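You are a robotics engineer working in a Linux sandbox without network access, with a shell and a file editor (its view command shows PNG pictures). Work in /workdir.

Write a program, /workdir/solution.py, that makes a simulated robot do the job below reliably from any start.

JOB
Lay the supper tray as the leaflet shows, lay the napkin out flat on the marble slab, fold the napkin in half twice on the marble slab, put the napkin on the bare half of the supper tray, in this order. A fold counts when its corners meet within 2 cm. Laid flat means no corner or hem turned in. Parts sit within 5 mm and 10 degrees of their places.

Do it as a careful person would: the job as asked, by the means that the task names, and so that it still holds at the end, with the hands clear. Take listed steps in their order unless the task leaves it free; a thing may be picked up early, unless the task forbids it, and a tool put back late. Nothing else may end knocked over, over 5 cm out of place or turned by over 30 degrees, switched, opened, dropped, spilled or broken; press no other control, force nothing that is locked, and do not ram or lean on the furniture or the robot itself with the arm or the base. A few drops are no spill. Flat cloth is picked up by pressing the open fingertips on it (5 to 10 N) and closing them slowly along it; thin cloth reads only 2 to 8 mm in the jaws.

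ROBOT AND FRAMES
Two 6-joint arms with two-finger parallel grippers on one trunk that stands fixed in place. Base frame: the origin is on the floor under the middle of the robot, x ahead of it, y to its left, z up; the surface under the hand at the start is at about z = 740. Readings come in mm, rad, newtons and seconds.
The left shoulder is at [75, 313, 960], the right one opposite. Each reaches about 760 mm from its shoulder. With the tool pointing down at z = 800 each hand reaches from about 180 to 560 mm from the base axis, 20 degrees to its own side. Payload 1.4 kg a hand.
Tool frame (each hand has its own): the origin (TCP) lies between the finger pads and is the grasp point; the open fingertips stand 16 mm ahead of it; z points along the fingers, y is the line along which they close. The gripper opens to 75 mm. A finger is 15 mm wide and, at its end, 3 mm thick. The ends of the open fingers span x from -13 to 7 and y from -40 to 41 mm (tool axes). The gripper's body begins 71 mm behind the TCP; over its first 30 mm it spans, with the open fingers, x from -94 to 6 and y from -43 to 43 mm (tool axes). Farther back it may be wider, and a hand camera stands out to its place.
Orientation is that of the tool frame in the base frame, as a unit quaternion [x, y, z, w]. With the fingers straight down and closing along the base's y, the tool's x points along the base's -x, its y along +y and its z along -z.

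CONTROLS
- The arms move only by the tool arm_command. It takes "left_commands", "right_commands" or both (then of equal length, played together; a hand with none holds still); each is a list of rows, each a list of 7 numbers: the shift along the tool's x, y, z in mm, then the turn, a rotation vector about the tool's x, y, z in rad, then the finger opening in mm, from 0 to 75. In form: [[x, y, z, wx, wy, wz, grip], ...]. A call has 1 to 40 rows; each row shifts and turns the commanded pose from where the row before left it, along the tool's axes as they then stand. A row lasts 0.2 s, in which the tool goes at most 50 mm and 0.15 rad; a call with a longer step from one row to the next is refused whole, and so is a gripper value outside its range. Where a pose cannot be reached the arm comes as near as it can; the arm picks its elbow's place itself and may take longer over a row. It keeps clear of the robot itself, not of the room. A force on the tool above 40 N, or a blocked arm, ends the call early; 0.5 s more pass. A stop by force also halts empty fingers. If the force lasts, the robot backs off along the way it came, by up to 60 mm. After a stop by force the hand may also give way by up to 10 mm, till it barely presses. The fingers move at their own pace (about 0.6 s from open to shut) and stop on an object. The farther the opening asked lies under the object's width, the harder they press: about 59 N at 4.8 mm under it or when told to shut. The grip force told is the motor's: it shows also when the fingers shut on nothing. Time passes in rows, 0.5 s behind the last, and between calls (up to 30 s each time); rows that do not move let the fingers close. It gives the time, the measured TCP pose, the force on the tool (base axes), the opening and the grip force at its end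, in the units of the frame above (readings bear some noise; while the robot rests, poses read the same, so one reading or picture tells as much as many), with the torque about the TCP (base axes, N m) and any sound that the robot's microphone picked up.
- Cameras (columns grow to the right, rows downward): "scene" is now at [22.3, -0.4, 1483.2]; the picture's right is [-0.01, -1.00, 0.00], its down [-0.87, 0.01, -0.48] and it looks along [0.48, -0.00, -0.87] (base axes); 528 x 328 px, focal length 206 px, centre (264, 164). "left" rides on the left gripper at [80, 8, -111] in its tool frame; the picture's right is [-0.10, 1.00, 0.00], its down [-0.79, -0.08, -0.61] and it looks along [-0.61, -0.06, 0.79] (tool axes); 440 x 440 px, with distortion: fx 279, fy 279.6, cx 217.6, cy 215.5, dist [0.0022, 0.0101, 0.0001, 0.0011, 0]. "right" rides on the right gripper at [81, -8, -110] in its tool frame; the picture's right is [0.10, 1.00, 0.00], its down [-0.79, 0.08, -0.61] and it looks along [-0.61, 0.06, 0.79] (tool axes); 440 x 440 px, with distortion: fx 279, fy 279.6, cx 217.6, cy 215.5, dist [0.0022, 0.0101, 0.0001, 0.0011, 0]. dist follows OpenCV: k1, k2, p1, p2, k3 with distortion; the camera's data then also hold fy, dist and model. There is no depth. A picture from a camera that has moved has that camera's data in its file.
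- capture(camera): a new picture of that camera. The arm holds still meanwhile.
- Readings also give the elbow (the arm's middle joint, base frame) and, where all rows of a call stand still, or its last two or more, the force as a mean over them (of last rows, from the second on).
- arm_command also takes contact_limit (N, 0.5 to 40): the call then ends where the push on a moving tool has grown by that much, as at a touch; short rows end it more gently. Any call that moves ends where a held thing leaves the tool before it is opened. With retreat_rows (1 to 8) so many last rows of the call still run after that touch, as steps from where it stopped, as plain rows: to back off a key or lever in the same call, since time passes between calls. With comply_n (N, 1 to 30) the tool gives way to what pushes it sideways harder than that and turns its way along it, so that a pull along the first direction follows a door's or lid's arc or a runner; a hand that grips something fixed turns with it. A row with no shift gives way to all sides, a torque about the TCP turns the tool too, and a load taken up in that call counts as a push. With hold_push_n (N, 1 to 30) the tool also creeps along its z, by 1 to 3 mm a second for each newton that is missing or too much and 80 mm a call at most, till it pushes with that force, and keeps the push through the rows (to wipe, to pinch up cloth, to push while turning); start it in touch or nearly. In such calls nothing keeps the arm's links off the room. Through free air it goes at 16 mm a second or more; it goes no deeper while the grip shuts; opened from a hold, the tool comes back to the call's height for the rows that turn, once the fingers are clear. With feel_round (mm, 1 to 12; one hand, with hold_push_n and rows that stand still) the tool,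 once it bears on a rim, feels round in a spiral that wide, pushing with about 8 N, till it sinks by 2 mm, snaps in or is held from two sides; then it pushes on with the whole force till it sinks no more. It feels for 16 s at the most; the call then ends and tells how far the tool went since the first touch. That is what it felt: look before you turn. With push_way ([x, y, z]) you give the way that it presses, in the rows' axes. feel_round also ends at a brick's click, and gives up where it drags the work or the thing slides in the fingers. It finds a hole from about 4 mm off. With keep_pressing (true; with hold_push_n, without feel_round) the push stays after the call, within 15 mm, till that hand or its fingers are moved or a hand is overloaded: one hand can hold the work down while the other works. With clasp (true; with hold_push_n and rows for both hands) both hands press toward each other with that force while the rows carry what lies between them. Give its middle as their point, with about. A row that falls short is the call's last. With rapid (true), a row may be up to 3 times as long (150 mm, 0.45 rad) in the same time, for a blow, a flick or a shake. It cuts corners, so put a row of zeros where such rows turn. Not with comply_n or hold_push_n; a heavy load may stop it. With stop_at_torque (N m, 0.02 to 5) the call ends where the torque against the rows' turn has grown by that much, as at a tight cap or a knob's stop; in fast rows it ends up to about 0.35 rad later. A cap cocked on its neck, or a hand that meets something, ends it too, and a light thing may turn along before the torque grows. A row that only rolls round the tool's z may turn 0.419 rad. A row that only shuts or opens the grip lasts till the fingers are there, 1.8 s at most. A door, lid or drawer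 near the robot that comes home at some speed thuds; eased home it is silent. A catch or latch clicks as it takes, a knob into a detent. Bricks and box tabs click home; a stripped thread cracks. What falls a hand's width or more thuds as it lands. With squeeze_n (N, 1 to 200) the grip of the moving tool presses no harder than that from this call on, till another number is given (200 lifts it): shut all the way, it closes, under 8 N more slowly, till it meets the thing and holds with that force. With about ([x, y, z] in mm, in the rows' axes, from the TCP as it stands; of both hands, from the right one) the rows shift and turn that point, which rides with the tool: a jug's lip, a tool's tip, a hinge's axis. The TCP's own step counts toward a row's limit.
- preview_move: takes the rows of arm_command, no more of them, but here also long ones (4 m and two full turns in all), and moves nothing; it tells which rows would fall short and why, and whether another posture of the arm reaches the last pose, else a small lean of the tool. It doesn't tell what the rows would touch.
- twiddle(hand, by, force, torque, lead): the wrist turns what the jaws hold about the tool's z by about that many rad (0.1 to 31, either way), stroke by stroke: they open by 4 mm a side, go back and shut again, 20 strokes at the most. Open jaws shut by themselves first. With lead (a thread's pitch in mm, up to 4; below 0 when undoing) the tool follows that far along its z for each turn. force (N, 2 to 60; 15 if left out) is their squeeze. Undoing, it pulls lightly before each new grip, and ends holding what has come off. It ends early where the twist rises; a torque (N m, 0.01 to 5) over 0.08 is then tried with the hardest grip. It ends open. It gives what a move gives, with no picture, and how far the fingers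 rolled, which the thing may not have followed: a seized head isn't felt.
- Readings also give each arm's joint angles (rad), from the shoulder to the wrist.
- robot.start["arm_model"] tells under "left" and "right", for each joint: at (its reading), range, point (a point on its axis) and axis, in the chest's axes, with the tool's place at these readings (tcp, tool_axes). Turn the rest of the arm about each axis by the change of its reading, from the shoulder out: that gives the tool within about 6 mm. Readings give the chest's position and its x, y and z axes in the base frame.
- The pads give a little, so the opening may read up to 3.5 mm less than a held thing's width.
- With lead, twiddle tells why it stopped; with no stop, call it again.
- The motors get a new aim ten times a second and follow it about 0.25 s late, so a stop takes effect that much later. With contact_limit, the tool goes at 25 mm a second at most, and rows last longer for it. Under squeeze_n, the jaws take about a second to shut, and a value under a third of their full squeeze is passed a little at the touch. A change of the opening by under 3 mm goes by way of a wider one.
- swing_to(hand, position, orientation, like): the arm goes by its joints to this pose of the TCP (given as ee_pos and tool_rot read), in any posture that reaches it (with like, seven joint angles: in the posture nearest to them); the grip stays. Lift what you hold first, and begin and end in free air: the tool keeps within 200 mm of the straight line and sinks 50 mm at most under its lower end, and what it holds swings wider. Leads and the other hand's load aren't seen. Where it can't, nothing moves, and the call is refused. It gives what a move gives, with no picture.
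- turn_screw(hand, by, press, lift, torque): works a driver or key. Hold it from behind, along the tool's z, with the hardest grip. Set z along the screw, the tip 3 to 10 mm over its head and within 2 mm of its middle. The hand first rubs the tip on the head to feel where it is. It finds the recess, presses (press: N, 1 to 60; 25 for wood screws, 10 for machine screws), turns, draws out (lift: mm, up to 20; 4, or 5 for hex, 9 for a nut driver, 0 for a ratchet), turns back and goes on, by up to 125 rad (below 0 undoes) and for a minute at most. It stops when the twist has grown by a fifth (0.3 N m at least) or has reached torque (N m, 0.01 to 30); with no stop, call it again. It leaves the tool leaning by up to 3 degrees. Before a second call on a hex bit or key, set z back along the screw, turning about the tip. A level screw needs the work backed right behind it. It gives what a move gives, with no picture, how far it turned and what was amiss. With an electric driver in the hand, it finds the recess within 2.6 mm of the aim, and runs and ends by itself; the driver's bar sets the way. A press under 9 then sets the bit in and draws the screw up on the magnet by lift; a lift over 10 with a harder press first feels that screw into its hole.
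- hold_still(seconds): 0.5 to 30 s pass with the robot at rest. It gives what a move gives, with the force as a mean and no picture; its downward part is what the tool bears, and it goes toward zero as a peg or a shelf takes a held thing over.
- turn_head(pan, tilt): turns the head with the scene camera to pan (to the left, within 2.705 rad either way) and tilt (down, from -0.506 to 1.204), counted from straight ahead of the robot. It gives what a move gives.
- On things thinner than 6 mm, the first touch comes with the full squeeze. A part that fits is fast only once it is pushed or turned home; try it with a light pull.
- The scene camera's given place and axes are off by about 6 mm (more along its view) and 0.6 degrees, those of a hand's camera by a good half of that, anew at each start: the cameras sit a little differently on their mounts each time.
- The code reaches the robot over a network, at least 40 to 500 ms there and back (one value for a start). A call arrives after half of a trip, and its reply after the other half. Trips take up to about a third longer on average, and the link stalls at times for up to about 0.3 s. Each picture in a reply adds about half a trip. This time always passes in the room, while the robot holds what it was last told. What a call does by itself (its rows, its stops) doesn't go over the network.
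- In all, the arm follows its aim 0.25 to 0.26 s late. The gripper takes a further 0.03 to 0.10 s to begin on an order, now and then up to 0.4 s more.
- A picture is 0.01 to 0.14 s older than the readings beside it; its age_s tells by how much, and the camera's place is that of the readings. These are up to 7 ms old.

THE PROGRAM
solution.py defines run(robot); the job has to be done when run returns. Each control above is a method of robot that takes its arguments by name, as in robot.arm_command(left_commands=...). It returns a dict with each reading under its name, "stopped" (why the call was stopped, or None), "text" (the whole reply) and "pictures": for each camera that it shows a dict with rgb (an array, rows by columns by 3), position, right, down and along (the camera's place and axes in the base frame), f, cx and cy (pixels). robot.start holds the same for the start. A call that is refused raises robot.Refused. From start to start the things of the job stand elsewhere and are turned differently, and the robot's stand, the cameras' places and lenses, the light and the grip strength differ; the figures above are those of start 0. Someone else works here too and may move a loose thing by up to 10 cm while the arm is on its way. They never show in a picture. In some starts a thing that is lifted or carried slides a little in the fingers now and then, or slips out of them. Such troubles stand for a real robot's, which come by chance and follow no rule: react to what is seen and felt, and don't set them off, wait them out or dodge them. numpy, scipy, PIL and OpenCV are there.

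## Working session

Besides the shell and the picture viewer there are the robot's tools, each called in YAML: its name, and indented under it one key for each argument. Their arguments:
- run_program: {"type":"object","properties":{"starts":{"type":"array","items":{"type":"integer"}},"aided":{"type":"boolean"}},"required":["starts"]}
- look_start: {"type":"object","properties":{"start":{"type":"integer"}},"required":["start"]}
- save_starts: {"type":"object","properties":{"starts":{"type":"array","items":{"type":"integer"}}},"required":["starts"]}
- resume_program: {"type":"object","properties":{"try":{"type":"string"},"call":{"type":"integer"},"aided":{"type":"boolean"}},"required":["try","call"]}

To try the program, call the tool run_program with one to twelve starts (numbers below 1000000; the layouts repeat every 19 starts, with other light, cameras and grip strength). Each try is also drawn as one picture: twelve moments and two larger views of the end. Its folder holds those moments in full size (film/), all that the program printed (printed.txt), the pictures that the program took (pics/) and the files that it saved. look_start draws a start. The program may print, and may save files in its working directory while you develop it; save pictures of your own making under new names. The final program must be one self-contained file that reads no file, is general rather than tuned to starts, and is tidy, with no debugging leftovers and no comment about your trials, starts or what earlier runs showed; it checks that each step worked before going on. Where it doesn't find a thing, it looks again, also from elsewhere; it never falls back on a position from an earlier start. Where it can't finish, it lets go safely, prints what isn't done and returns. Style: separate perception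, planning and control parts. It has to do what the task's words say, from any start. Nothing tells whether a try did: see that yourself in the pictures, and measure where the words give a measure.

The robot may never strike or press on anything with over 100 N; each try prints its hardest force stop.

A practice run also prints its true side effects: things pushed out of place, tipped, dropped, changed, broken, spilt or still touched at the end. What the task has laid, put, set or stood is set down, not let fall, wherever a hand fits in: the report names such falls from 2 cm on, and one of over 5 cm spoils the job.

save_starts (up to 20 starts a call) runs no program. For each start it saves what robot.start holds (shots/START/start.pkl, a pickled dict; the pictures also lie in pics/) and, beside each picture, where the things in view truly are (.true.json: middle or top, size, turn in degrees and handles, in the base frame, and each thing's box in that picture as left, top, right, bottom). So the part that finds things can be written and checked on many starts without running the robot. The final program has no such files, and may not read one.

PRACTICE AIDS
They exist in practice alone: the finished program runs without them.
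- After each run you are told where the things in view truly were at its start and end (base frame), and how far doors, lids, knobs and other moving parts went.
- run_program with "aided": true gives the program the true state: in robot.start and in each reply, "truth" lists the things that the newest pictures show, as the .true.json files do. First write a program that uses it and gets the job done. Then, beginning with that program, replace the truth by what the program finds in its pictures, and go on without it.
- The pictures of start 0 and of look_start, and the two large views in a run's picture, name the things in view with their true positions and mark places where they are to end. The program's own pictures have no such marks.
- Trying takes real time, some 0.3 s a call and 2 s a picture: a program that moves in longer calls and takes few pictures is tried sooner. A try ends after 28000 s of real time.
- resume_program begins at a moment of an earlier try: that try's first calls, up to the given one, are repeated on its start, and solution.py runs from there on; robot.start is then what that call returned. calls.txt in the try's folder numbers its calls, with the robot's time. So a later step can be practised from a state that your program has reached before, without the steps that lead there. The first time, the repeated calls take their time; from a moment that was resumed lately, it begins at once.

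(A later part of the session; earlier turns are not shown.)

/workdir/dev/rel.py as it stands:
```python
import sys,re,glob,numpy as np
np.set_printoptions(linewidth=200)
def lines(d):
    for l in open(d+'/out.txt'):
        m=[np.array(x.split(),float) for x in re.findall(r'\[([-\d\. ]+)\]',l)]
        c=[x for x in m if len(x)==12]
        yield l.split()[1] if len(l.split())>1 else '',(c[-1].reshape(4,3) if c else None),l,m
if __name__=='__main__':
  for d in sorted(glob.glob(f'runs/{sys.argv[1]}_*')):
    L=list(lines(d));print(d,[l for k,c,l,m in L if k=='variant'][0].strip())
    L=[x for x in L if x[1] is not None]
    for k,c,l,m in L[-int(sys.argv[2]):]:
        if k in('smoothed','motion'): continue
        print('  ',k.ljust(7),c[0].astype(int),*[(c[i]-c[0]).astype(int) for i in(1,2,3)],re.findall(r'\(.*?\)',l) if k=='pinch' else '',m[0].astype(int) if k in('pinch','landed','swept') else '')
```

```bash
cd /workdir; cat dev/p6_control.py dev/p7_hands.py
```

```text
# ======================================================================================
# Control: one arm
# ======================================================================================

class Arm:
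    """Moves one arm along paths of motor angles, making up for the joints' friction."""

    STIFFNESS = np.array([80.0, 80, 80, 12, 10, 10])    # N m per rad

    def __init__(self, robot, side):
        self.robot, self.side, self.model = robot, side, ArmModel(robot.start, side)
        self.wear = np.ones(6)      # this arm's friction as a share of the usual one
        self.q, self.lag, self.sense = self.model.kin.at, np.zeros(6), np.zeros(6)
        self.commanded, self.grip, self.load, self.weight = None, 75.0, None, 0.0
        self.read(robot.start)
        self.aim = self.q

    def read(self, reply, path=()):
        for q in [*path, np.array(reply[f"{self.side}_joint angles"])[JOINTS]]:
            self.lag, self.q = np.clip(self.lag + q - self.q, -ArmModel.BACKLASH, ArmModel.BACKLASH), q
        self.opening = reply[f"{self.side}_opening"]
        self.force = np.array(reply.get(f"{self.side}_mean force", reply[f"{self.side}_wrist_force"]))
        self.stopped = reply.get("stopped")

    def pose(self):
        return self.model.pose(self.q - self.lag)

    def tips(self):
        """Where the fingertips are meant to be."""
        place, axes = self.model.pose(self.aim)
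        return place + axes @ TIPS

    def holds(self):
        return self.grip == 0 and self.opening > 0.4

    def miss(self):
        return self.pose()[0] - self.model.pose(self.aim)[0]

    def axes(self):
        return self.model.pose(self.aim)[1]

    def line(self, offset, step):
        place, axes = self.model.pose(self.aim)
        return straight_path(self.model, self.aim, [(place + offset, axes)], step)

    def trailing(self, q):
        """How far each joint trails its command by friction, and how far it sags; both grow with the reach."""
        place, axes, points, joint_axes = self.model.kin.chain(q)
        links = np.diff([*points[1:4], place + axes @ [-35, 0, -110]], axis=0)
        levers = np.r_[1, links @ way(self.model.kin.bearing(points[3])) / 300]
        friction = [0.45, levers @ [0.78, 1.06, 0.46, 0.77], levers @ [0.44, 0, 0.76, 0.4], 1.24, 1.17, 0.98]
        sag = np.radians([0, levers @ [0.3, 0.2, -0.16, -0.42], 0.2, 0, 0, 0])
        sag += np.cross(joint_axes, (place - points) / 1000) @ (-self.weight * UP) / self.STIFFNESS
        return self.wear * np.radians(np.maximum(friction, 0.4)), sag

    def pressing(self, path, force):
        """Commands under which the fingertips slide along a path and press down with that force."""
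        commands, moved = [], np.zeros(6)
        for before, q in zip([path[0], *path], path):
            place, axes, points, joint_axes = self.model.chain(q)
            bend = np.cross(joint_axes, (place + axes @ TIPS - points) / 1000) @ (-force * UP) / self.STIFFNESS
            friction, moved = self.trailing(q)[0], np.clip(moved + (q - before) / 0.006, -2, 2)
            sense = np.clip(np.clip(2 * bend / friction, -1, 1) * [0, 1, 1, 1, 1, 0] + moved, -1, 1)
            commands.append(q + bend + 0.75 * sense * friction)
        return commands

    def look(self):
        picture = self.robot.capture(camera=self.side)["pictures"][self.side]
        return View(picture, self.model, self.q - self.lag, self.opening)

    def sync(self):
        """Sets the commanded pose, which is unknown at the start and after a stop, to the measured one."""
        kin = self.model.kin
        self.aim = np.clip(self.q, kin.low, kin.high)
        place, axes = self.commanded = kin.pose(self.aim)
        try:
            self.read(self.robot.swing_to(hand=self.side, position=place.tolist(),
                                          orientation=Rotation.from_matrix(axes).as_quat().tolist(),
                                          like=np.insert(self.aim, 2, 0.0).tolist()))
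            return True
        except self.robot.Refused:
            return False

    def rows(self, commands, grips):
        rows = []
        for q, grip in zip(commands, grips):
            (start, start_axes), (end, end_axes) = self.commanded, self.model.kin.pose(q)
            spin = turn_vector(start_axes.T @ end_axes)
            count = int(max(np.linalg.norm(end - start) / 49, np.linalg.norm(spin) / 0.147)) + 1
            for step in range(count):
                shift = (start_axes @ turn(spin * step / count)).T @ (end - start) / count
                rows.append([*shift.tolist(), *(spin / count).tolist(), float(grip)])
            self.commanded = end, end_axes
        return rows

    def leading(self, path):
        """Commands for a path: each joint's command leads by its friction, and rests at the end."""
        commands, self.sense = [], np.zeros(6)
        for before, q in zip([self.q - self.lag, *path], path):
            self.sense = np.clip(self.sense + (q - before) / 0.003, -1, 1)
            friction, sag = self.trailing(q)
            commands.append(q - sag + self.sense * (0.92 * friction + ArmModel.BACKLASH))
        return commands + [commands[-1], path[-1] - sag]

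    def learn(self):
        """After a move through free air: what the joints fell short by tells of their friction."""
        short = self.sense * (self.aim - self.q + self.lag) / self.trailing(self.q)[0] - 0.08 * np.abs(self.sense)
        self.wear = np.clip(self.wear + 0.06 * np.clip(short, -0.3, 0.3), 0.6, 1.5)

    def send(self, commands, grips=None, **options):
        return drive({self: commands}, grips, lead=False, **options)

    def set_grip(self, openings):
        """Moves the fingers through these openings while the arm stands still."""
        self.grip = float(openings[-1])
        self.read(self.robot.arm_command(**{f"{self.side}_commands": [[0.0] * 6 + [float(o)] for o in openings]}))
        if self.stopped:
            self.commanded, self.aim = None, self.q

    def follow(self, path, grips=None, **options):
        return drive({self: path}, grips, **options)

    def settle(self, tolerance=1.2, tries=4):
        """Nudges the joints until the hand is at its aim."""
        self.nudge(lambda q: self.aim if norm(self.miss()) > tolerance else None, tries)

    def steer(self, point, goal):
        """Nudges the wrist alone until a point, given in the tool's axes, is right above the goal."""
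        def wanted(q):
            place, axes, points, joint_axes = self.model.chain(q)
            place = place + axes @ point
            turns = np.linalg.solve(np.cross(joint_axes, place - points)[3:5, :2].T, (goal - place)[:2])
            return q + np.r_[0, 0, 0, np.clip(turns, -0.04, 0.04), 0] if norm((goal - place)[:2]) > 0.7 else None

        self.nudge(wanted, 5)
        self.aim = self.q - self.lag

    def nudge(self, wanted, tries):
        """Gives the joints short pushes toward wanted(q), harder ones where they stick, until that is None."""
        lead, (friction, sag), aim = np.full(6, 0.85), self.trailing(self.aim), self.aim
        for _ in range(tries):
            before, goal = self.q, wanted(self.q - self.lag)
            if goal is None:
                break
            miss = goal - self.q + self.lag
            side = np.sign(miss) * (np.abs(miss) > [0.0012, 0.0012, 0.0015, 0.0015, 0.002, 0.008])
            self.send([goal - sag + side * (lead * friction + ArmModel.BACKLASH)] * 2 + [goal - sag])
            self.aim, left = aim, (goal - self.q + self.lag) * side
            lead = np.clip(lead + np.where(np.abs(self.q - before) < 0.0012, 0.17 * np.abs(side), left / friction), 0.3, 2)


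def drive(paths, grips=None, lead=True, **options):
    """Plays equally long paths on one arm or both; tells whether they ran to their end."""
    rows, known = {}, {}
    for arm, path in paths.items():
        known[arm] = arm.commanded is not None or arm.sync()
        commands = np.clip(arm.leading(path) if lead else path, arm.model.kin.low, arm.model.kin.high)
        openings = np.atleast_1d(arm.grip if grips is None else grips)
        rows[arm] = arm.rows(commands, np.pad(openings, (0, len(commands) - len(openings)), "edge"))
        arm.grip, arm.aim = float(openings[-1]), path[-1]
    length = max(map(len, rows.values()))
    for arm in rows:
        rows[arm] += [[0.0] * 6 + [arm.grip]] * (length - len(rows[arm]))
    done = True
    for first in range(0, length, 40):
        reply = arm.robot.arm_command(**{f"{a.side}_commands": rows[a][first:first + 40] for a in rows}, **options)
        for arm, path in paths.items():
            arm.read(reply, path[:-1] if lead else ())
            if reply["stopped"] or f"{arm.side} hand out of reach" in reply["text"]:
                arm.aim, known[arm], done = arm.q, False, False
        if not done:
            break
    for arm in paths:
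        if not known[arm]:
            arm.commanded = None
    return done


# ======================================================================================
# Control: both arms among the things on the table
# ======================================================================================

class Hands:
    """Both arms; they keep clear of each other and of the solids."""

    LOW_THINGS = Box([400, 0, TABLE_Z], [900, 1500, 40])    # a hand that travels stays above this

    def __init__(self, robot):
        self.robot = robot
        self.both = self.left, self.right = [Arm(robot, "left"), Arm(robot, "right")]
        self.solids = []

    def other(self, arm):
        return self.right if arm is self.left else self.left

    def obstacles(self, arms):
        return [*self.solids, *[arm_solid(a.model, a.q, a.opening) for a in self.both if a not in arms]]

    def room(self, arm, opening, alone=False):
        solids = [self.LOW_THINGS, *self.obstacles(self.both if alone else [arm])]
        return lambda q: arm_clearance(arm.model, q, opening, solids, arm.load)

    def travel(self, arm, q, grip=None, step=40, make_way=True):
        """Goes to motor angles through free air; the other arm makes way if it must."""
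        opening = max(arm.opening, grip or 0)
        for _ in range(3):
            try:
                path = free_path(arm.model, arm.aim, q, self.room(arm, opening), step)
            except Trouble:
                if not make_way:
                    raise
                self.park(self.other(arm))
                path = free_path(arm.model, arm.aim, q, self.room(arm, opening), step)
            if arm.follow(path, grip):
                return arm.learn()
            if arm.stopped:
                break
        raise Trouble("an arm was stopped on its way")

    def polar(self, arm, bearing, radius, z, roll=0, tilt=0):
        """Motor angles for a pose given from the arm's own base, in degrees."""
        bearing, roll, tilt = np.radians([bearing, roll, tilt])
        q, _ = arm.model.solve(at_height(arm.model.kin.base + radius * way(bearing), z), tool_axes(bearing + roll, tilt))
        return np.clip(q, arm.model.kin.low, arm.model.kin.high)

    def park(self, arm):
        q = self.polar(arm, 45 if arm is self.left else -20, 280, 975)
        if np.abs(q - arm.aim).max() > 0.02:
            self.travel(arm, q, make_way=False)

    def look_at(self, arm, points, distance, grip=None, most=3):
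        """Pictures that together show the points."""
        unseen, views = np.ones(len(points), bool), []
        opening = arm.opening if grip is None else grip
        example = View(self.robot.start["pictures"][arm.side], arm.model, arm.q, opening)
        while unseen.any() and len(views) < most:
            q, sees = plan_view(example, arm.aim, points, unseen, distance, self.room(arm, opening, alone=True))
            if not len(q) or not sees[0, unseen].any():
                break
            self.travel(arm, q[0], grip)
            views.append(arm.look())
            unseen &= ~sees[0]
        if not views:
            raise Trouble("a place can't be looked at")
        return views

    def nearer_first(self, point):
        return sorted(self.both, key=lambda arm: norm((point - arm.model.kin.base)[:2]))

    def look_over(self, low, high):
        """Pictures of the table within these bounds, each part by the nearer arm."""
        points, views = Grid(low, high, 50).points().reshape(-1, 3), []
        for arm, side in zip(self.both, (points[:, 1] >= 0, points[:, 1] < 0)):
            if side.any():
                self.park(self.other(arm))
                views += self.look_at(arm, points[side], 380, 0, 7)
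        return views

    def look_closely(self, point, screens):
        """Two pictures of a point from different sides."""
        views = []
        for arm in self.nearer_first(point):
            self.park(self.other(arm))
            while len(views) < 2:
                q = plan_close_view(arm.model, arm.aim, point, views, screens, self.room(arm, 75))
                if not len(q):
                    break
                self.travel(arm, q[0], 75)
                views.append(arm.look())
            if views:
                return views
        raise Trouble("a place can't be looked at")

    @staticmethod
    def move_straight(arm, pose, step):
        if not arm.follow(straight_path(arm.model, arm.aim, [pose], step)):
            raise Trouble("a hand was stopped")

    def shift(self, arms, offset, step):
        if not drive({arm: arm.line(offset, step) for arm in arms}):
            raise Trouble("a hand was stopped")

    def carry(self, arms, stations, step, grips=None):
        """Takes the fingertips through stations: a point and wanted axes for each hand."""
        paths = plan_carry([a.model for a in arms], [a.aim for a in arms], stations, self.obstacles(arms), step)
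        if not drive(dict(zip(arms, paths)), grips):
            raise Trouble("the napkin slipped, or a hand was stopped")

    def glide(self, arms, offsets, step, grips=None):
        self.carry(arms, [[(arm.tips() + offset, arm.axes()) for arm in arms] for offset in offsets], step, grips)

    def plan_touches(self, arms, wishes, track, weight=3.0):
        return plan_touches([arm.model for arm in arms], wishes, track, self.obstacles(self.both), weight)

    def rub(self, arms, plan, force):
        """Presses the fingertips down and takes them along a planned track."""
        stops, openings = plan
        grips = np.linspace(openings[0], openings[-1], int((np.ptp(openings) or 40) / 4.5) + 3)
        self.travel(arms[0], stops[0][0], grips[0])
        if len(arms) == 2:
            try:
                self.travel(arms[1], stops[1][0], grips[0], make_way=False)
            except Trouble:
                self.travel(arms[1], stops[1][0], grips[0])
                self.travel(arms[0], stops[0][0], grips[0], make_way=False)
        if not drive({arm: np.linspace(q[0], q[1], 4)[1:] for arm, q in zip(arms, stops)}):
            raise Trouble("a hand was stopped")
        commands = {}
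        for arm, q in zip(arms, stops):
            arm.settle(1.5, 2)
            down = arm.leading(np.linspace(q[1], q[2], 4)[1:])[:-2]
            along = arm.pressing(resample(q[2:], np.abs(openings - openings[0]) + np.arange(len(openings)) / 99, len(grips)), force)
            commands[arm] = down + [(down[-1] + along[0]) / 2] + along[:1] * 2 + along + along[-1:] * 3 + [q[-1]]
        drive(commands, np.r_[[grips[0]] * 6, grips], lead=False)

    def pinch(self, arms, plan, force=8.0):
        """Gives where the fingertips hold the cloth, and their axes."""
        self.rub(arms, plan, force)
        self.shift(arms, 12 * UP, 6)
        if not all(arm.holds() for arm in arms):
            raise Trouble("the fingers closed on nothing")
        return at_height([arm.tips() for arm in arms], TABLE_Z), [arm.axes() for arm in arms]

    def let_go(self, arms, ahead, height=9.0, length=40.0, pull=0.0):
        """Pulls on, opens and sweeps the held hem forward with the hind finger, so that it falls flat."""
        held = [(at_height(arm.tips(), TABLE_Z + height + 13 * abs(arm.axes()[2, 1])), arm.axes()) for arm in arms]
        for distances, grips in (([15], [0] * int(pull / 4) + [7, 14, 20, 26]), ([26, length], 26)):
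            for arm in arms:
                arm.settle(2.5, 2)
            self.carry(arms, [[(point + (pull + d) * ahead, axes) for point, axes in held] for d in distances], 4, grips)
        self.glide(arms, [25 * UP, 60 * UP - 25 * ahead], 12)

    def let_slip(self, arms, ahead, nudge=0.0):
        """Opens while the hind finger stays where it is, and rises so that the held hem is tipped forward."""
        plog('landed', tp(arms))  #D
        self.glide(arms, [(15 + nudge) * ahead + 15 * abs(arms[0].axes()[2, 1]) * UP], 3, [6, 12, 18, 24, 30])
        plog('opened')  #D
        self.glide(arms, [4 * ahead + 14 * UP, 16 * ahead + 30 * UP, 55 * UP], 8)
        plog('risen')  #D

    def smooth(self, arms, wishes, track=STROKE):
        """One fingertip pins the cloth while the other strokes away from it and lays over what stands up."""
        self.rub(arms, self.plan_touches(arms, [(*wish, None) for wish in wishes], track, 6), 5)
        self.glide(arms, [20 * UP, 55 * UP - 20 * wishes[0][1]], 12)
```

```bash
cd /workdir; cat dev/p8_items.py; cat dev/x_items.py; cat dev/fake.py; cat dev/st.py; cat dev/devlog.py
```

```text
# ======================================================================================
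# The job: the tray
# ======================================================================================

class TrayWork:
    """Puts the items in their places on the tray."""

    SURE = 0.25     # an outline that fits this well is the thing

    def __init__(self, hands, table, views):
        self.hands, self.table, self.items = hands, table, make_items()
        self.tray, self.held = Tray(table.tray, self.items), None
        self.bounds = [130, table.tray.middle[1] - 250], [table.slab.middle[0] + 300, table.wall.middle[1] - 190]
        for item in self.items:
            pose, quality = item.search(views, *self.bounds)
            item.pose = pose if quality > 0.8 * self.SURE else None
        self.napkin = Napkin(views, table.slab.middle, self.tray.box()).box()
        self.note_solids()

    def others(self, item=None):
        return [other.solid() for other in self.items if other is not item and other.pose]

    def note_solids(self, but=None):
        self.hands.solids = [*self.others(but), *self.tray.solids(), *self.table.solids()]
        if self.napkin and all(self.napkin.distance(solid.middle) > 5 for solid in self.others()):
            self.hands.solids.append(self.napkin)

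    def level(self, point):
        """The height of what bears things at that point."""
        decks = [(self.table.board, 10.0), (self.tray.box(), TRAY_FLOOR)]
        return TABLE_Z + sum(height for box, height in decks if box.distance(at_height(point, TABLE_Z + 5)) < 0)

    def resting_places(self, item, origin):
        """Flat, free spots on which the item can be set down for a new grip."""
        slab, board = self.table.slab, self.table.board
        spots = [self.tray.point([-45, 20, 0]), board.middle + board.axes @ [40, 0, 0], origin,
                 *(slab.middle + [[-80, 130, 0], [60, 135, 0], [130, 0, 0], [60, -150, 0]]), self.tray.point([-80, 60, 0])]
        spots = [at_height(spot, self.level(spot)) for spot in spots]
        around = [solid for solid in (self.napkin, self.table.leaflet, *self.others(item), *self.tray.solids()[:6]) if solid]
        rim = (item.ends[1] if item.stands else 60) * way(np.arange(8) * np.pi / 4)
        return [spot for spot in spots if clearance(spot[None] + 20 * UP, norm(rim[0]), around) > 10
                and all(self.level(point) == spot[2] for point in spot + rim)]

    def find_tray(self):
        hands = self.hands
        for _ in range(2):
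            views = hands.look_closely(self.tray.point([105, 0, 16]), [])
            if self.tray.refit(views, self.others()):
                return self.note_solids()
            middle = self.tray.pose[0]
            views = hands.look_over(middle - 230, middle + 230)
            box, quality = find_plate(views, "tray", [170, 115, 11], middle - 130, middle + 130, TABLE_Z + 11, range(-30, 31, 5))
            self.tray = Tray(box, self.items) if quality > 0.15 else self.tray
        raise Trouble("the tray's rings are not in view")

    def find(self, item):
        """Looks closely where the item was; failing that around there, and then everywhere."""
        screens, was = self.others(item), item.pose[0] if item.pose else self.table.board.middle
        for reach in (0, 170, 2000):
            if reach:
                low, high = np.maximum(was[:2] - reach, self.bounds[0]), np.minimum(was[:2] + reach, self.bounds[1])
                pose, quality = item.search(self.hands.look_over(low, high), low, high, screens)
                item.pose = pose if quality > 0.6 * self.SURE else None
            for _ in range(2 if item.pose else 0):
                self.note_solids()
                views = self.hands.look_closely(item.solid().middle, screens)
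                pose, quality = item.search(views, item.pose[0] - 130, item.pose[0] + 130, screens)
                P("found", item.name, round(quality, 2), pose and ie(item, pose))  #D
                if quality < self.SURE:
                    break
                moved, levels = norm(pose[0] - item.pose[0]), self.level(pose[0]) + np.array([0] if item.stands else [0, 10])
                item.pose = item.settled(pose, views, levels, screens)
                if moved < 50:
                    return views
        raise Trouble(f"the {item.name} is not in view")

    def is_seated(self, item, views):
        if norm(item.pose[0] - self.tray.seat(item)[0]) > 25:
            return False
        for view in views:      # each picture is tied to the tray, so that the arm's play drops out
            known = self.tray.pose
            self.tray.refit([view], self.others())
            if view is not views[0]:
                view.shift(known[0] + known[1] @ item.seat - self.tray.point(item.seat))
                self.tray.pose = known
        seat = self.tray.seat(item)
        item.pose = item.settled(item.pose, views, [seat[0][2] - item.resting(seat, 0)[0][2]], self.others(item))
        miss = item.pose[0] - seat[0]
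        P("seated?", item.name, se(item, seat), item.pose[1][:, 2] * 57)  #D
        return norm(miss[:2]) < (4.5 if item.stands else 3.6) and miss[2] < 3.5 and item.pose[1][:, 2] @ seat[1][:, 2] > np.cos(0.08)

    def take(self, arm, item, opening, stops):
        hands = self.hands
        hands.travel(arm, stops[0], opening)
        pose, quality = item.fit_at_rest(item.pose, [arm.look()], self.others(item), 0.1)
        P("hover", round(quality, 2), ie(item, pose))  #D
        if quality < 0.5 * self.SURE or norm(pose[0] - item.pose[0]) > 8:
            raise Trouble(f"the {item.name} has been moved")
        place, axes = arm.model.pose(stops[-1])
        hands.move_straight(arm, (place + at_height(pose[0] - item.pose[0], 0), axes), 9)
        arm.settle(1.5, 3)
        arm.set_grip(np.r_[np.arange(opening - 4, 2 * item.radius - 4, -4), 0, 0])
        P("shut", arm.opening, arm.miss())  #D
        if not self.holds(arm, item):
            raise Trouble(f"the fingers missed the {item.name}")
        self.held = between_fingers(compose(inverse(arm.pose()), pose))
        self.note_solids(but=item)
        arm.load = Balls(self.held[0] + np.outer(np.linspace(*item.ends, 6), self.held[1][:, 2]), max(item.radius, 12))
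        arm.weight = item.weight
        hands.move_straight(arm, arm.model.pose(stops[0]), 10)
        self.see_held(arm, item)

    @staticmethod
    def holds(arm, item):
        return arm.holds() and -6 < arm.opening - 2 * item.radius < 4

    def see_held(self, arm, item, with_tray=False):
        """Renews the item's pose, for it may have slid, and gives that pose in the tool's axes."""
        if not self.holds(arm, item):
            raise Trouble(f"the {item.name} slipped")
        view = arm.look()
        item.pose, slid = item.fit_in_hand(self.held, view, self.others(item))
        held = compose(inverse(view.tool), item.pose)
        self.held = held if slid else self.held
        if with_tray and not self.tray.refit([view], self.others()) and arm.tips()[2] > TABLE_Z + HOVER:
            raise Trouble("the tray has been moved")
        P("seat" if with_tray else "held", "SLID" * slid, se(item, self.tray.seat(item)) + f" q {self.tray.quality:.2f}" if with_tray else ie(item, item.pose), held[0], held[1][0, 2] * 57.3 // 1)  #D
        return held

    def bring(self, arm, held, target, height, step):
        """Moves the held item to that height above the target, and rights it as far as the arm can."""
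        for share in (1, 0.5, 0):
            axes = turn(share * np.cross(arm.axes() @ held[1][:, 2], target[1][:, 2])) @ arm.axes()
            q, good = arm.model.solve(target[0] + np.outer([height, -3], UP) - axes @ held[0], axes, 0)
            if good.all() and arm_clearance(arm.model, q, arm.opening, self.hands.solids).min() > -2:
                break
        self.hands.move_straight(arm, arm.model.pose(q[0]), step)

    def set_down(self, arm, item, target):
        self.hands.travel(arm, plan_setting_down(arm.model, item, self.held, target, self.hands.solids)[0], step=28)
        self.bring(arm, self.see_held(arm, item), target, 14, 7)
        self.bring(arm, self.see_held(arm, item), target, -2, 3)
        item.pose = compose(arm.pose(), self.held)

    def seat(self, arm, item):
        """Lowers the item into its holder by sight; where it lands on the rim, it is lifted and tried again."""
        hands, tray = self.hands, self.tray
        hands.travel(arm, plan_setting_down(arm.model, item, self.held, tray.seat(item), hands.solids)[0], step=28)
        held = self.see_held(arm, item, with_tray=True)
        self.bring(arm, held, tray.seat(item), 28, 7)
        held, drift, low_end = self.see_held(arm, item, with_tray=True), 0, item.ends[0] * item.stands
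        for aside in ((0, 0), (0, 0), (2, 0), (-2, 0), (0, 2), (0, -2), (4, 0), (-4, 0)):
            self.bring(arm, held, tray.seat(item), 13, 4)
            held = self.see_held(arm, item, with_tray=True)
            foot, goal = held[0] + low_end * held[1][:, 2], tray.seat(item)[0] + arm.axes()[:, :2] @ aside * (1 if item.stands else 0.5)
            arm.steer(foot, goal - drift)
            hands.shift([arm], (tray.seat(item)[0][2] - 2 - compose(arm.pose(), held)[0][2]) * UP, 3)
            held = self.see_held(arm, item, with_tray=True)
            P("down", se(item, tray.seat(item)))  #D
            if item.pose[0][2] - tray.seat(item)[0][2] < 4:
                return
            drift = np.clip(drift + 0.5 * (item.pose[0] + low_end * item.pose[1][:, 2] - goal), -2, 2)
            hands.shift([arm], 16 * UP, 4)
        raise Trouble(f"the {item.name} doesn't go into its holder")

    def put_aside(self, arm, item, origin):
        """Sets a held item down wherever that can be done."""
        if arm.tips()[2] < TABLE_Z + HOVER:
            self.hands.shift([arm], 50 * UP, 8)
        for spot in sorted(self.resting_places(item, origin[0]), key=lambda spot: norm(spot - arm.tips())):
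            for axes in (compose(arm.pose(), self.held)[1], origin[1]):
                with suppress(Trouble):
                    return self.set_down(arm, item, item.resting((spot, axes), spot[2]))
        self.set_down(arm, item, origin)

    def release(self, arm):
        arm.load, arm.weight, self.held = None, 0.0, None
        arm.set_grip(np.minimum(arm.opening + np.array([4, 8, 12, 12]), 75))
        self.note_solids()
        if arm.tips()[2] < TABLE_Z + HOVER:
            closing = arm.axes()[:, 1]
            self.hands.shift([arm], HOVER * unit(UP - closing[2] * closing), 10)

    def move(self, item):
        """Takes the item to its seat, or to a place from which it can be taken there."""
        hands, origin, goal = self.hands, item.pose, self.tray.seat(item)
        self.note_solids(but=item)
        number, opening, stops, target = plan_transfer([arm.model for arm in hands.both], item, goal,
                                                       self.resting_places(item, origin[0]), hands.solids)
        arm = hands.both[number]
        P("PLAN", item.name, arm.side, opening, target is goal, target[0], target[1][:, 2], arm.model.pose(stops[-1])[1][2])  #D
        self.note_solids()
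        hands.park(hands.other(arm))
        try:
            self.take(arm, item, opening, stops)
            if target is goal:
                self.seat(arm, item)
            else:
                self.set_down(arm, item, target)
        except Trouble:
            if self.held and self.holds(arm, item):
                self.put_aside(arm, item, origin)
            elif self.held:
                item.pose = item.resting(compose(arm.pose(), self.held), TABLE_Z)
            raise
        finally:
            self.release(arm)

    def lay(self, item):
        reason = "it doesn't stay there"
        for _ in range(9):
            try:
                if self.is_seated(item, self.find(item)):
                    return
                self.move(item)
            except Trouble as trouble:
                P("TROUBLE", trouble, [a.stopped for a in self.hands.both])  #D
                reason = trouble
                self.find_tray()
        raise Trouble(f"the {item.name} is not in its place: {reason}")

def run(robot):
    H=begin(robot);W=TrayWork(H,H.table,H.views);W.find_tray()
    for it in W.items:
        try: W.lay(it)
        except Trouble as e: P('TROUBLE FAILED',e)
    for it in W.items: P('END',it.name,ts(it),truth()[NM[it.name]]['tilt'],truth()[NM[it.name]]['yaw'])
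    quiet(H)
# kinematic stand-in for dry runs of the planning code
import sys,pickle,json,glob,numpy as np,os
sys.path.insert(0,'/workdir');import solution as S
from scipy.spatial.transform import Rotation
class Fake:
    class Refused(Exception):pass
    def __init__(s,n):
        s.start=pickle.load(open(f'/workdir/shots/{n}/start.pkl','rb'))
        s.start['truth']=sum([json.load(open(f))['things'] for f in glob.glob(f'/workdir/shots/{n}/pics/*.true.json')],[])
        s.k={h:S.Kinematics(s.start,h) for h in('left','right')};s.p={h:s.k[h].pose(s.k[h].at) for h in s.k};s.r=dict(s.start);s.t=0
    def rep(s):
        for h in s.k: s.r[h+'_joint angles']=np.insert(s.k[h].solve(*s.p[h]),2,0)
        return dict(s.r,pictures={})
    def swing_to(s,hand,position,orientation,like=None): s.p[hand]=np.array(position),Rotation.from_quat(orientation).as_matrix();return s.rep()
    def arm_command(s,**kw):
        for h in s.k:
            for r in kw.get(h+'_commands',[]):
                p,R=s.p[h];s.p[h]=p+R@r[:3],R@S.turn(r[3:6]);s.r[h+'_opening']=max(r[6],1.5*(p[2]<770 or s.r[h+'_opening']==1.5))
        return s.rep()
    def capture(s,camera): return s.start
    def hold_still(s,seconds): return s.rep()
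S.Calibration.solve=lambda s:0;S.Calibration.add=lambda s,v:0
import cv2
ST=[0]
S.Napkin.still_lies=lambda *a:False
S.Napkin.still_lies=lambda *a:False
for nm in('draw_out','spread','fold','move_to_tray'): S.after(S.NapkinWork,nm,lambda *a:ST.__setitem__(0,ST[0]+1))
S.Napkin.motion=lambda s,*a:(np.eye(3),np.zeros(3))
def survey(H):
    T=S.truth();t=np.array(T['supper tray']['centre']);tb=H.table=S.Table.__new__(S.Table);B=S.Box
    tb.tray=B(t,[170,115,11]);tb.slab=B(t+[15,330,-12],[200,200,0]);tb.board=B(T['serving board']['centre'],[135,80,5]);tb.leaflet=B(t+[330,330,120],[148,210,1],S.about([0,1,0],-1.1));tb.wall=B(t+[0,1125,0],[2000,200,2000]);tb.unknown=B(t-[0,830,0],[600,500,160])
S.survey=survey;S.Napkin.is_flat=lambda s:ST[0]>2
def look(s,*a,old=S.NapkinWork.look):
    m=s.middle[:2]-[6+110*(ST[0]>3),0] if ST[0]<6 else a[0][:2];sl=s.slab[:2];h=144;S.truth()['napkin']['lies_open']=1
    sq=lambda a,b,c,d:m+np.array([[a,c],[b,c],[b,d],[a,d]])
    poly=[sl+np.array([[-68,-119],[60,-20],[35,75],[-150,40],[-150,-20],[-125,-80]]),m+np.array([[-20,-90],[120,30],[125,170],[-70,140],[-75,0]]),sq(-h,h,-h,110),sq(-h,h,-h,h),sq(0,h,-h,h),sq(0,h,0,h),sq(-72,72,-72,72)][ST[0]]
    def mosaic(v,pts,l):
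        im=np.zeros(pts.shape[:2],'f4');cv2.fillPoly(im,[np.int32(poly-pts[0,0,:2])[:,::-1].copy()],1);return im,im>-1
    S.mosaic=mosaic;return old(s,*a)
S.NapkinWork.look=look
os.chdir('/workdir/tmp')
for n in sys.argv[1:]:
    ST[0]=0;open('out.txt','w');S.run(Fake(int(n)));t=open('out.txt').read();print(n,[l.split(')] [')[0].replace('1.5, ','').replace('pinch ','') for l in t.split('\n') if ' pinch ' in l or 'TROUB' in l],t[t.find('Traceback'):][-900:])
os.system('rm -rf /workdir/tmp/lock*')
import sys,re,glob,numpy as np;sys.path.insert(0,'/workdir/dev')
from rel import lines
f=lambda v:'('+','.join(str(int(x)) for x in v)+')'
R=[]
for d in glob.glob(f'runs/{sys.argv[1]}_*'):
    L=list(lines(d));v=([int(l.split()[-1]) for k,c,l,m in L if k=='variant']+[0])[0];o=f'v{v} {d[14:]}:';flat=False
    for k,c,l,m in L:
        if c is not None: C=c
        if k=='LOOK' and not flat: o+=' '+l.split()[-2]
        if k=='TROUBLE': o+=' !'+l.split('TROUBLE')[1].strip()[:28]
        if k=='pinch' and flat: o+=' p'+'/'.join(re.findall(r'\((.*?),',l))
        if k=='STAGE':
            s=l.split()[2]
            if s=='flat':
                flat=True;m_=C.mean(0);a=np.arctan2(*(C-m_)[:,1::-1].T)%(2*np.pi);I=np.argsort(a);o+=' z'+f(C[I,2])+'\n    '
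                continue
            c=C[I]
            if s=='fold1': o+=f' F1 {f(c[1]-c[0])}{f(c[2]-c[3])}'
            else: o+=f' {s} '+''.join(f(c[i,:2]-c[0,:2]) for i in(1,2,3))+f'={np.linalg.norm(c[:,None]-c,axis=2).max():.0f}'
    R.append((v,o))
for v,o in sorted(R): print(o)


# ---- development wrapper
import pickle as _pk, time as _tm, traceback as _tb
class _Logged:
    def __init__(s, robot):
        s._r = robot; s.log = []; s.Refused = robot.Refused
        s.start = robot.start; s._add('start', {}, robot.start); s.truth = robot.start.get('truth')
    def _add(s, name, kw, r):
        d = dict(r); d.pop('text', None) if not r.get('stopped') and 'out of reach' not in r.get('text','') else None
        d['pictures'] = {c: dict(p, rgb=cv2.imencode('.png', np.ascontiguousarray(p['rgb']))[1]) for c, p in r.get('pictures', {}).items()}
        s.log.append((name, kw, d))
        if r.get('truth'): s.truth = r['truth']
    def note(s, name, **kw):
        s.log.append(('note:' + name, kw, {}))
    def calls(s):
        return sum(1 for l in s.log if not l[0].startswith('note') and l[0] != 'start')
    def __getattr__(s, name):
        def call(**kw):
            r = getattr(s._r, name)(**kw); s._add(name, kw, r); return r
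        return call
_run = run
def run(robot):
    np.set_printoptions(precision=1, suppress=True, linewidth=170)
    w = _Logged(robot); t = _tm.time(); globals()['DEV'] = w
    try: _run(w)
    except Exception as e: print('CRASH', repr(e)[:100]); print(_tb.format_exc(), file=open('out.txt', 'a'))
    finally:
        _pk.dump(w.log, open('log.pkl', 'wb')); print('real time', round(_tm.time() - t), 'cpu', round(_tm.process_time()))
```

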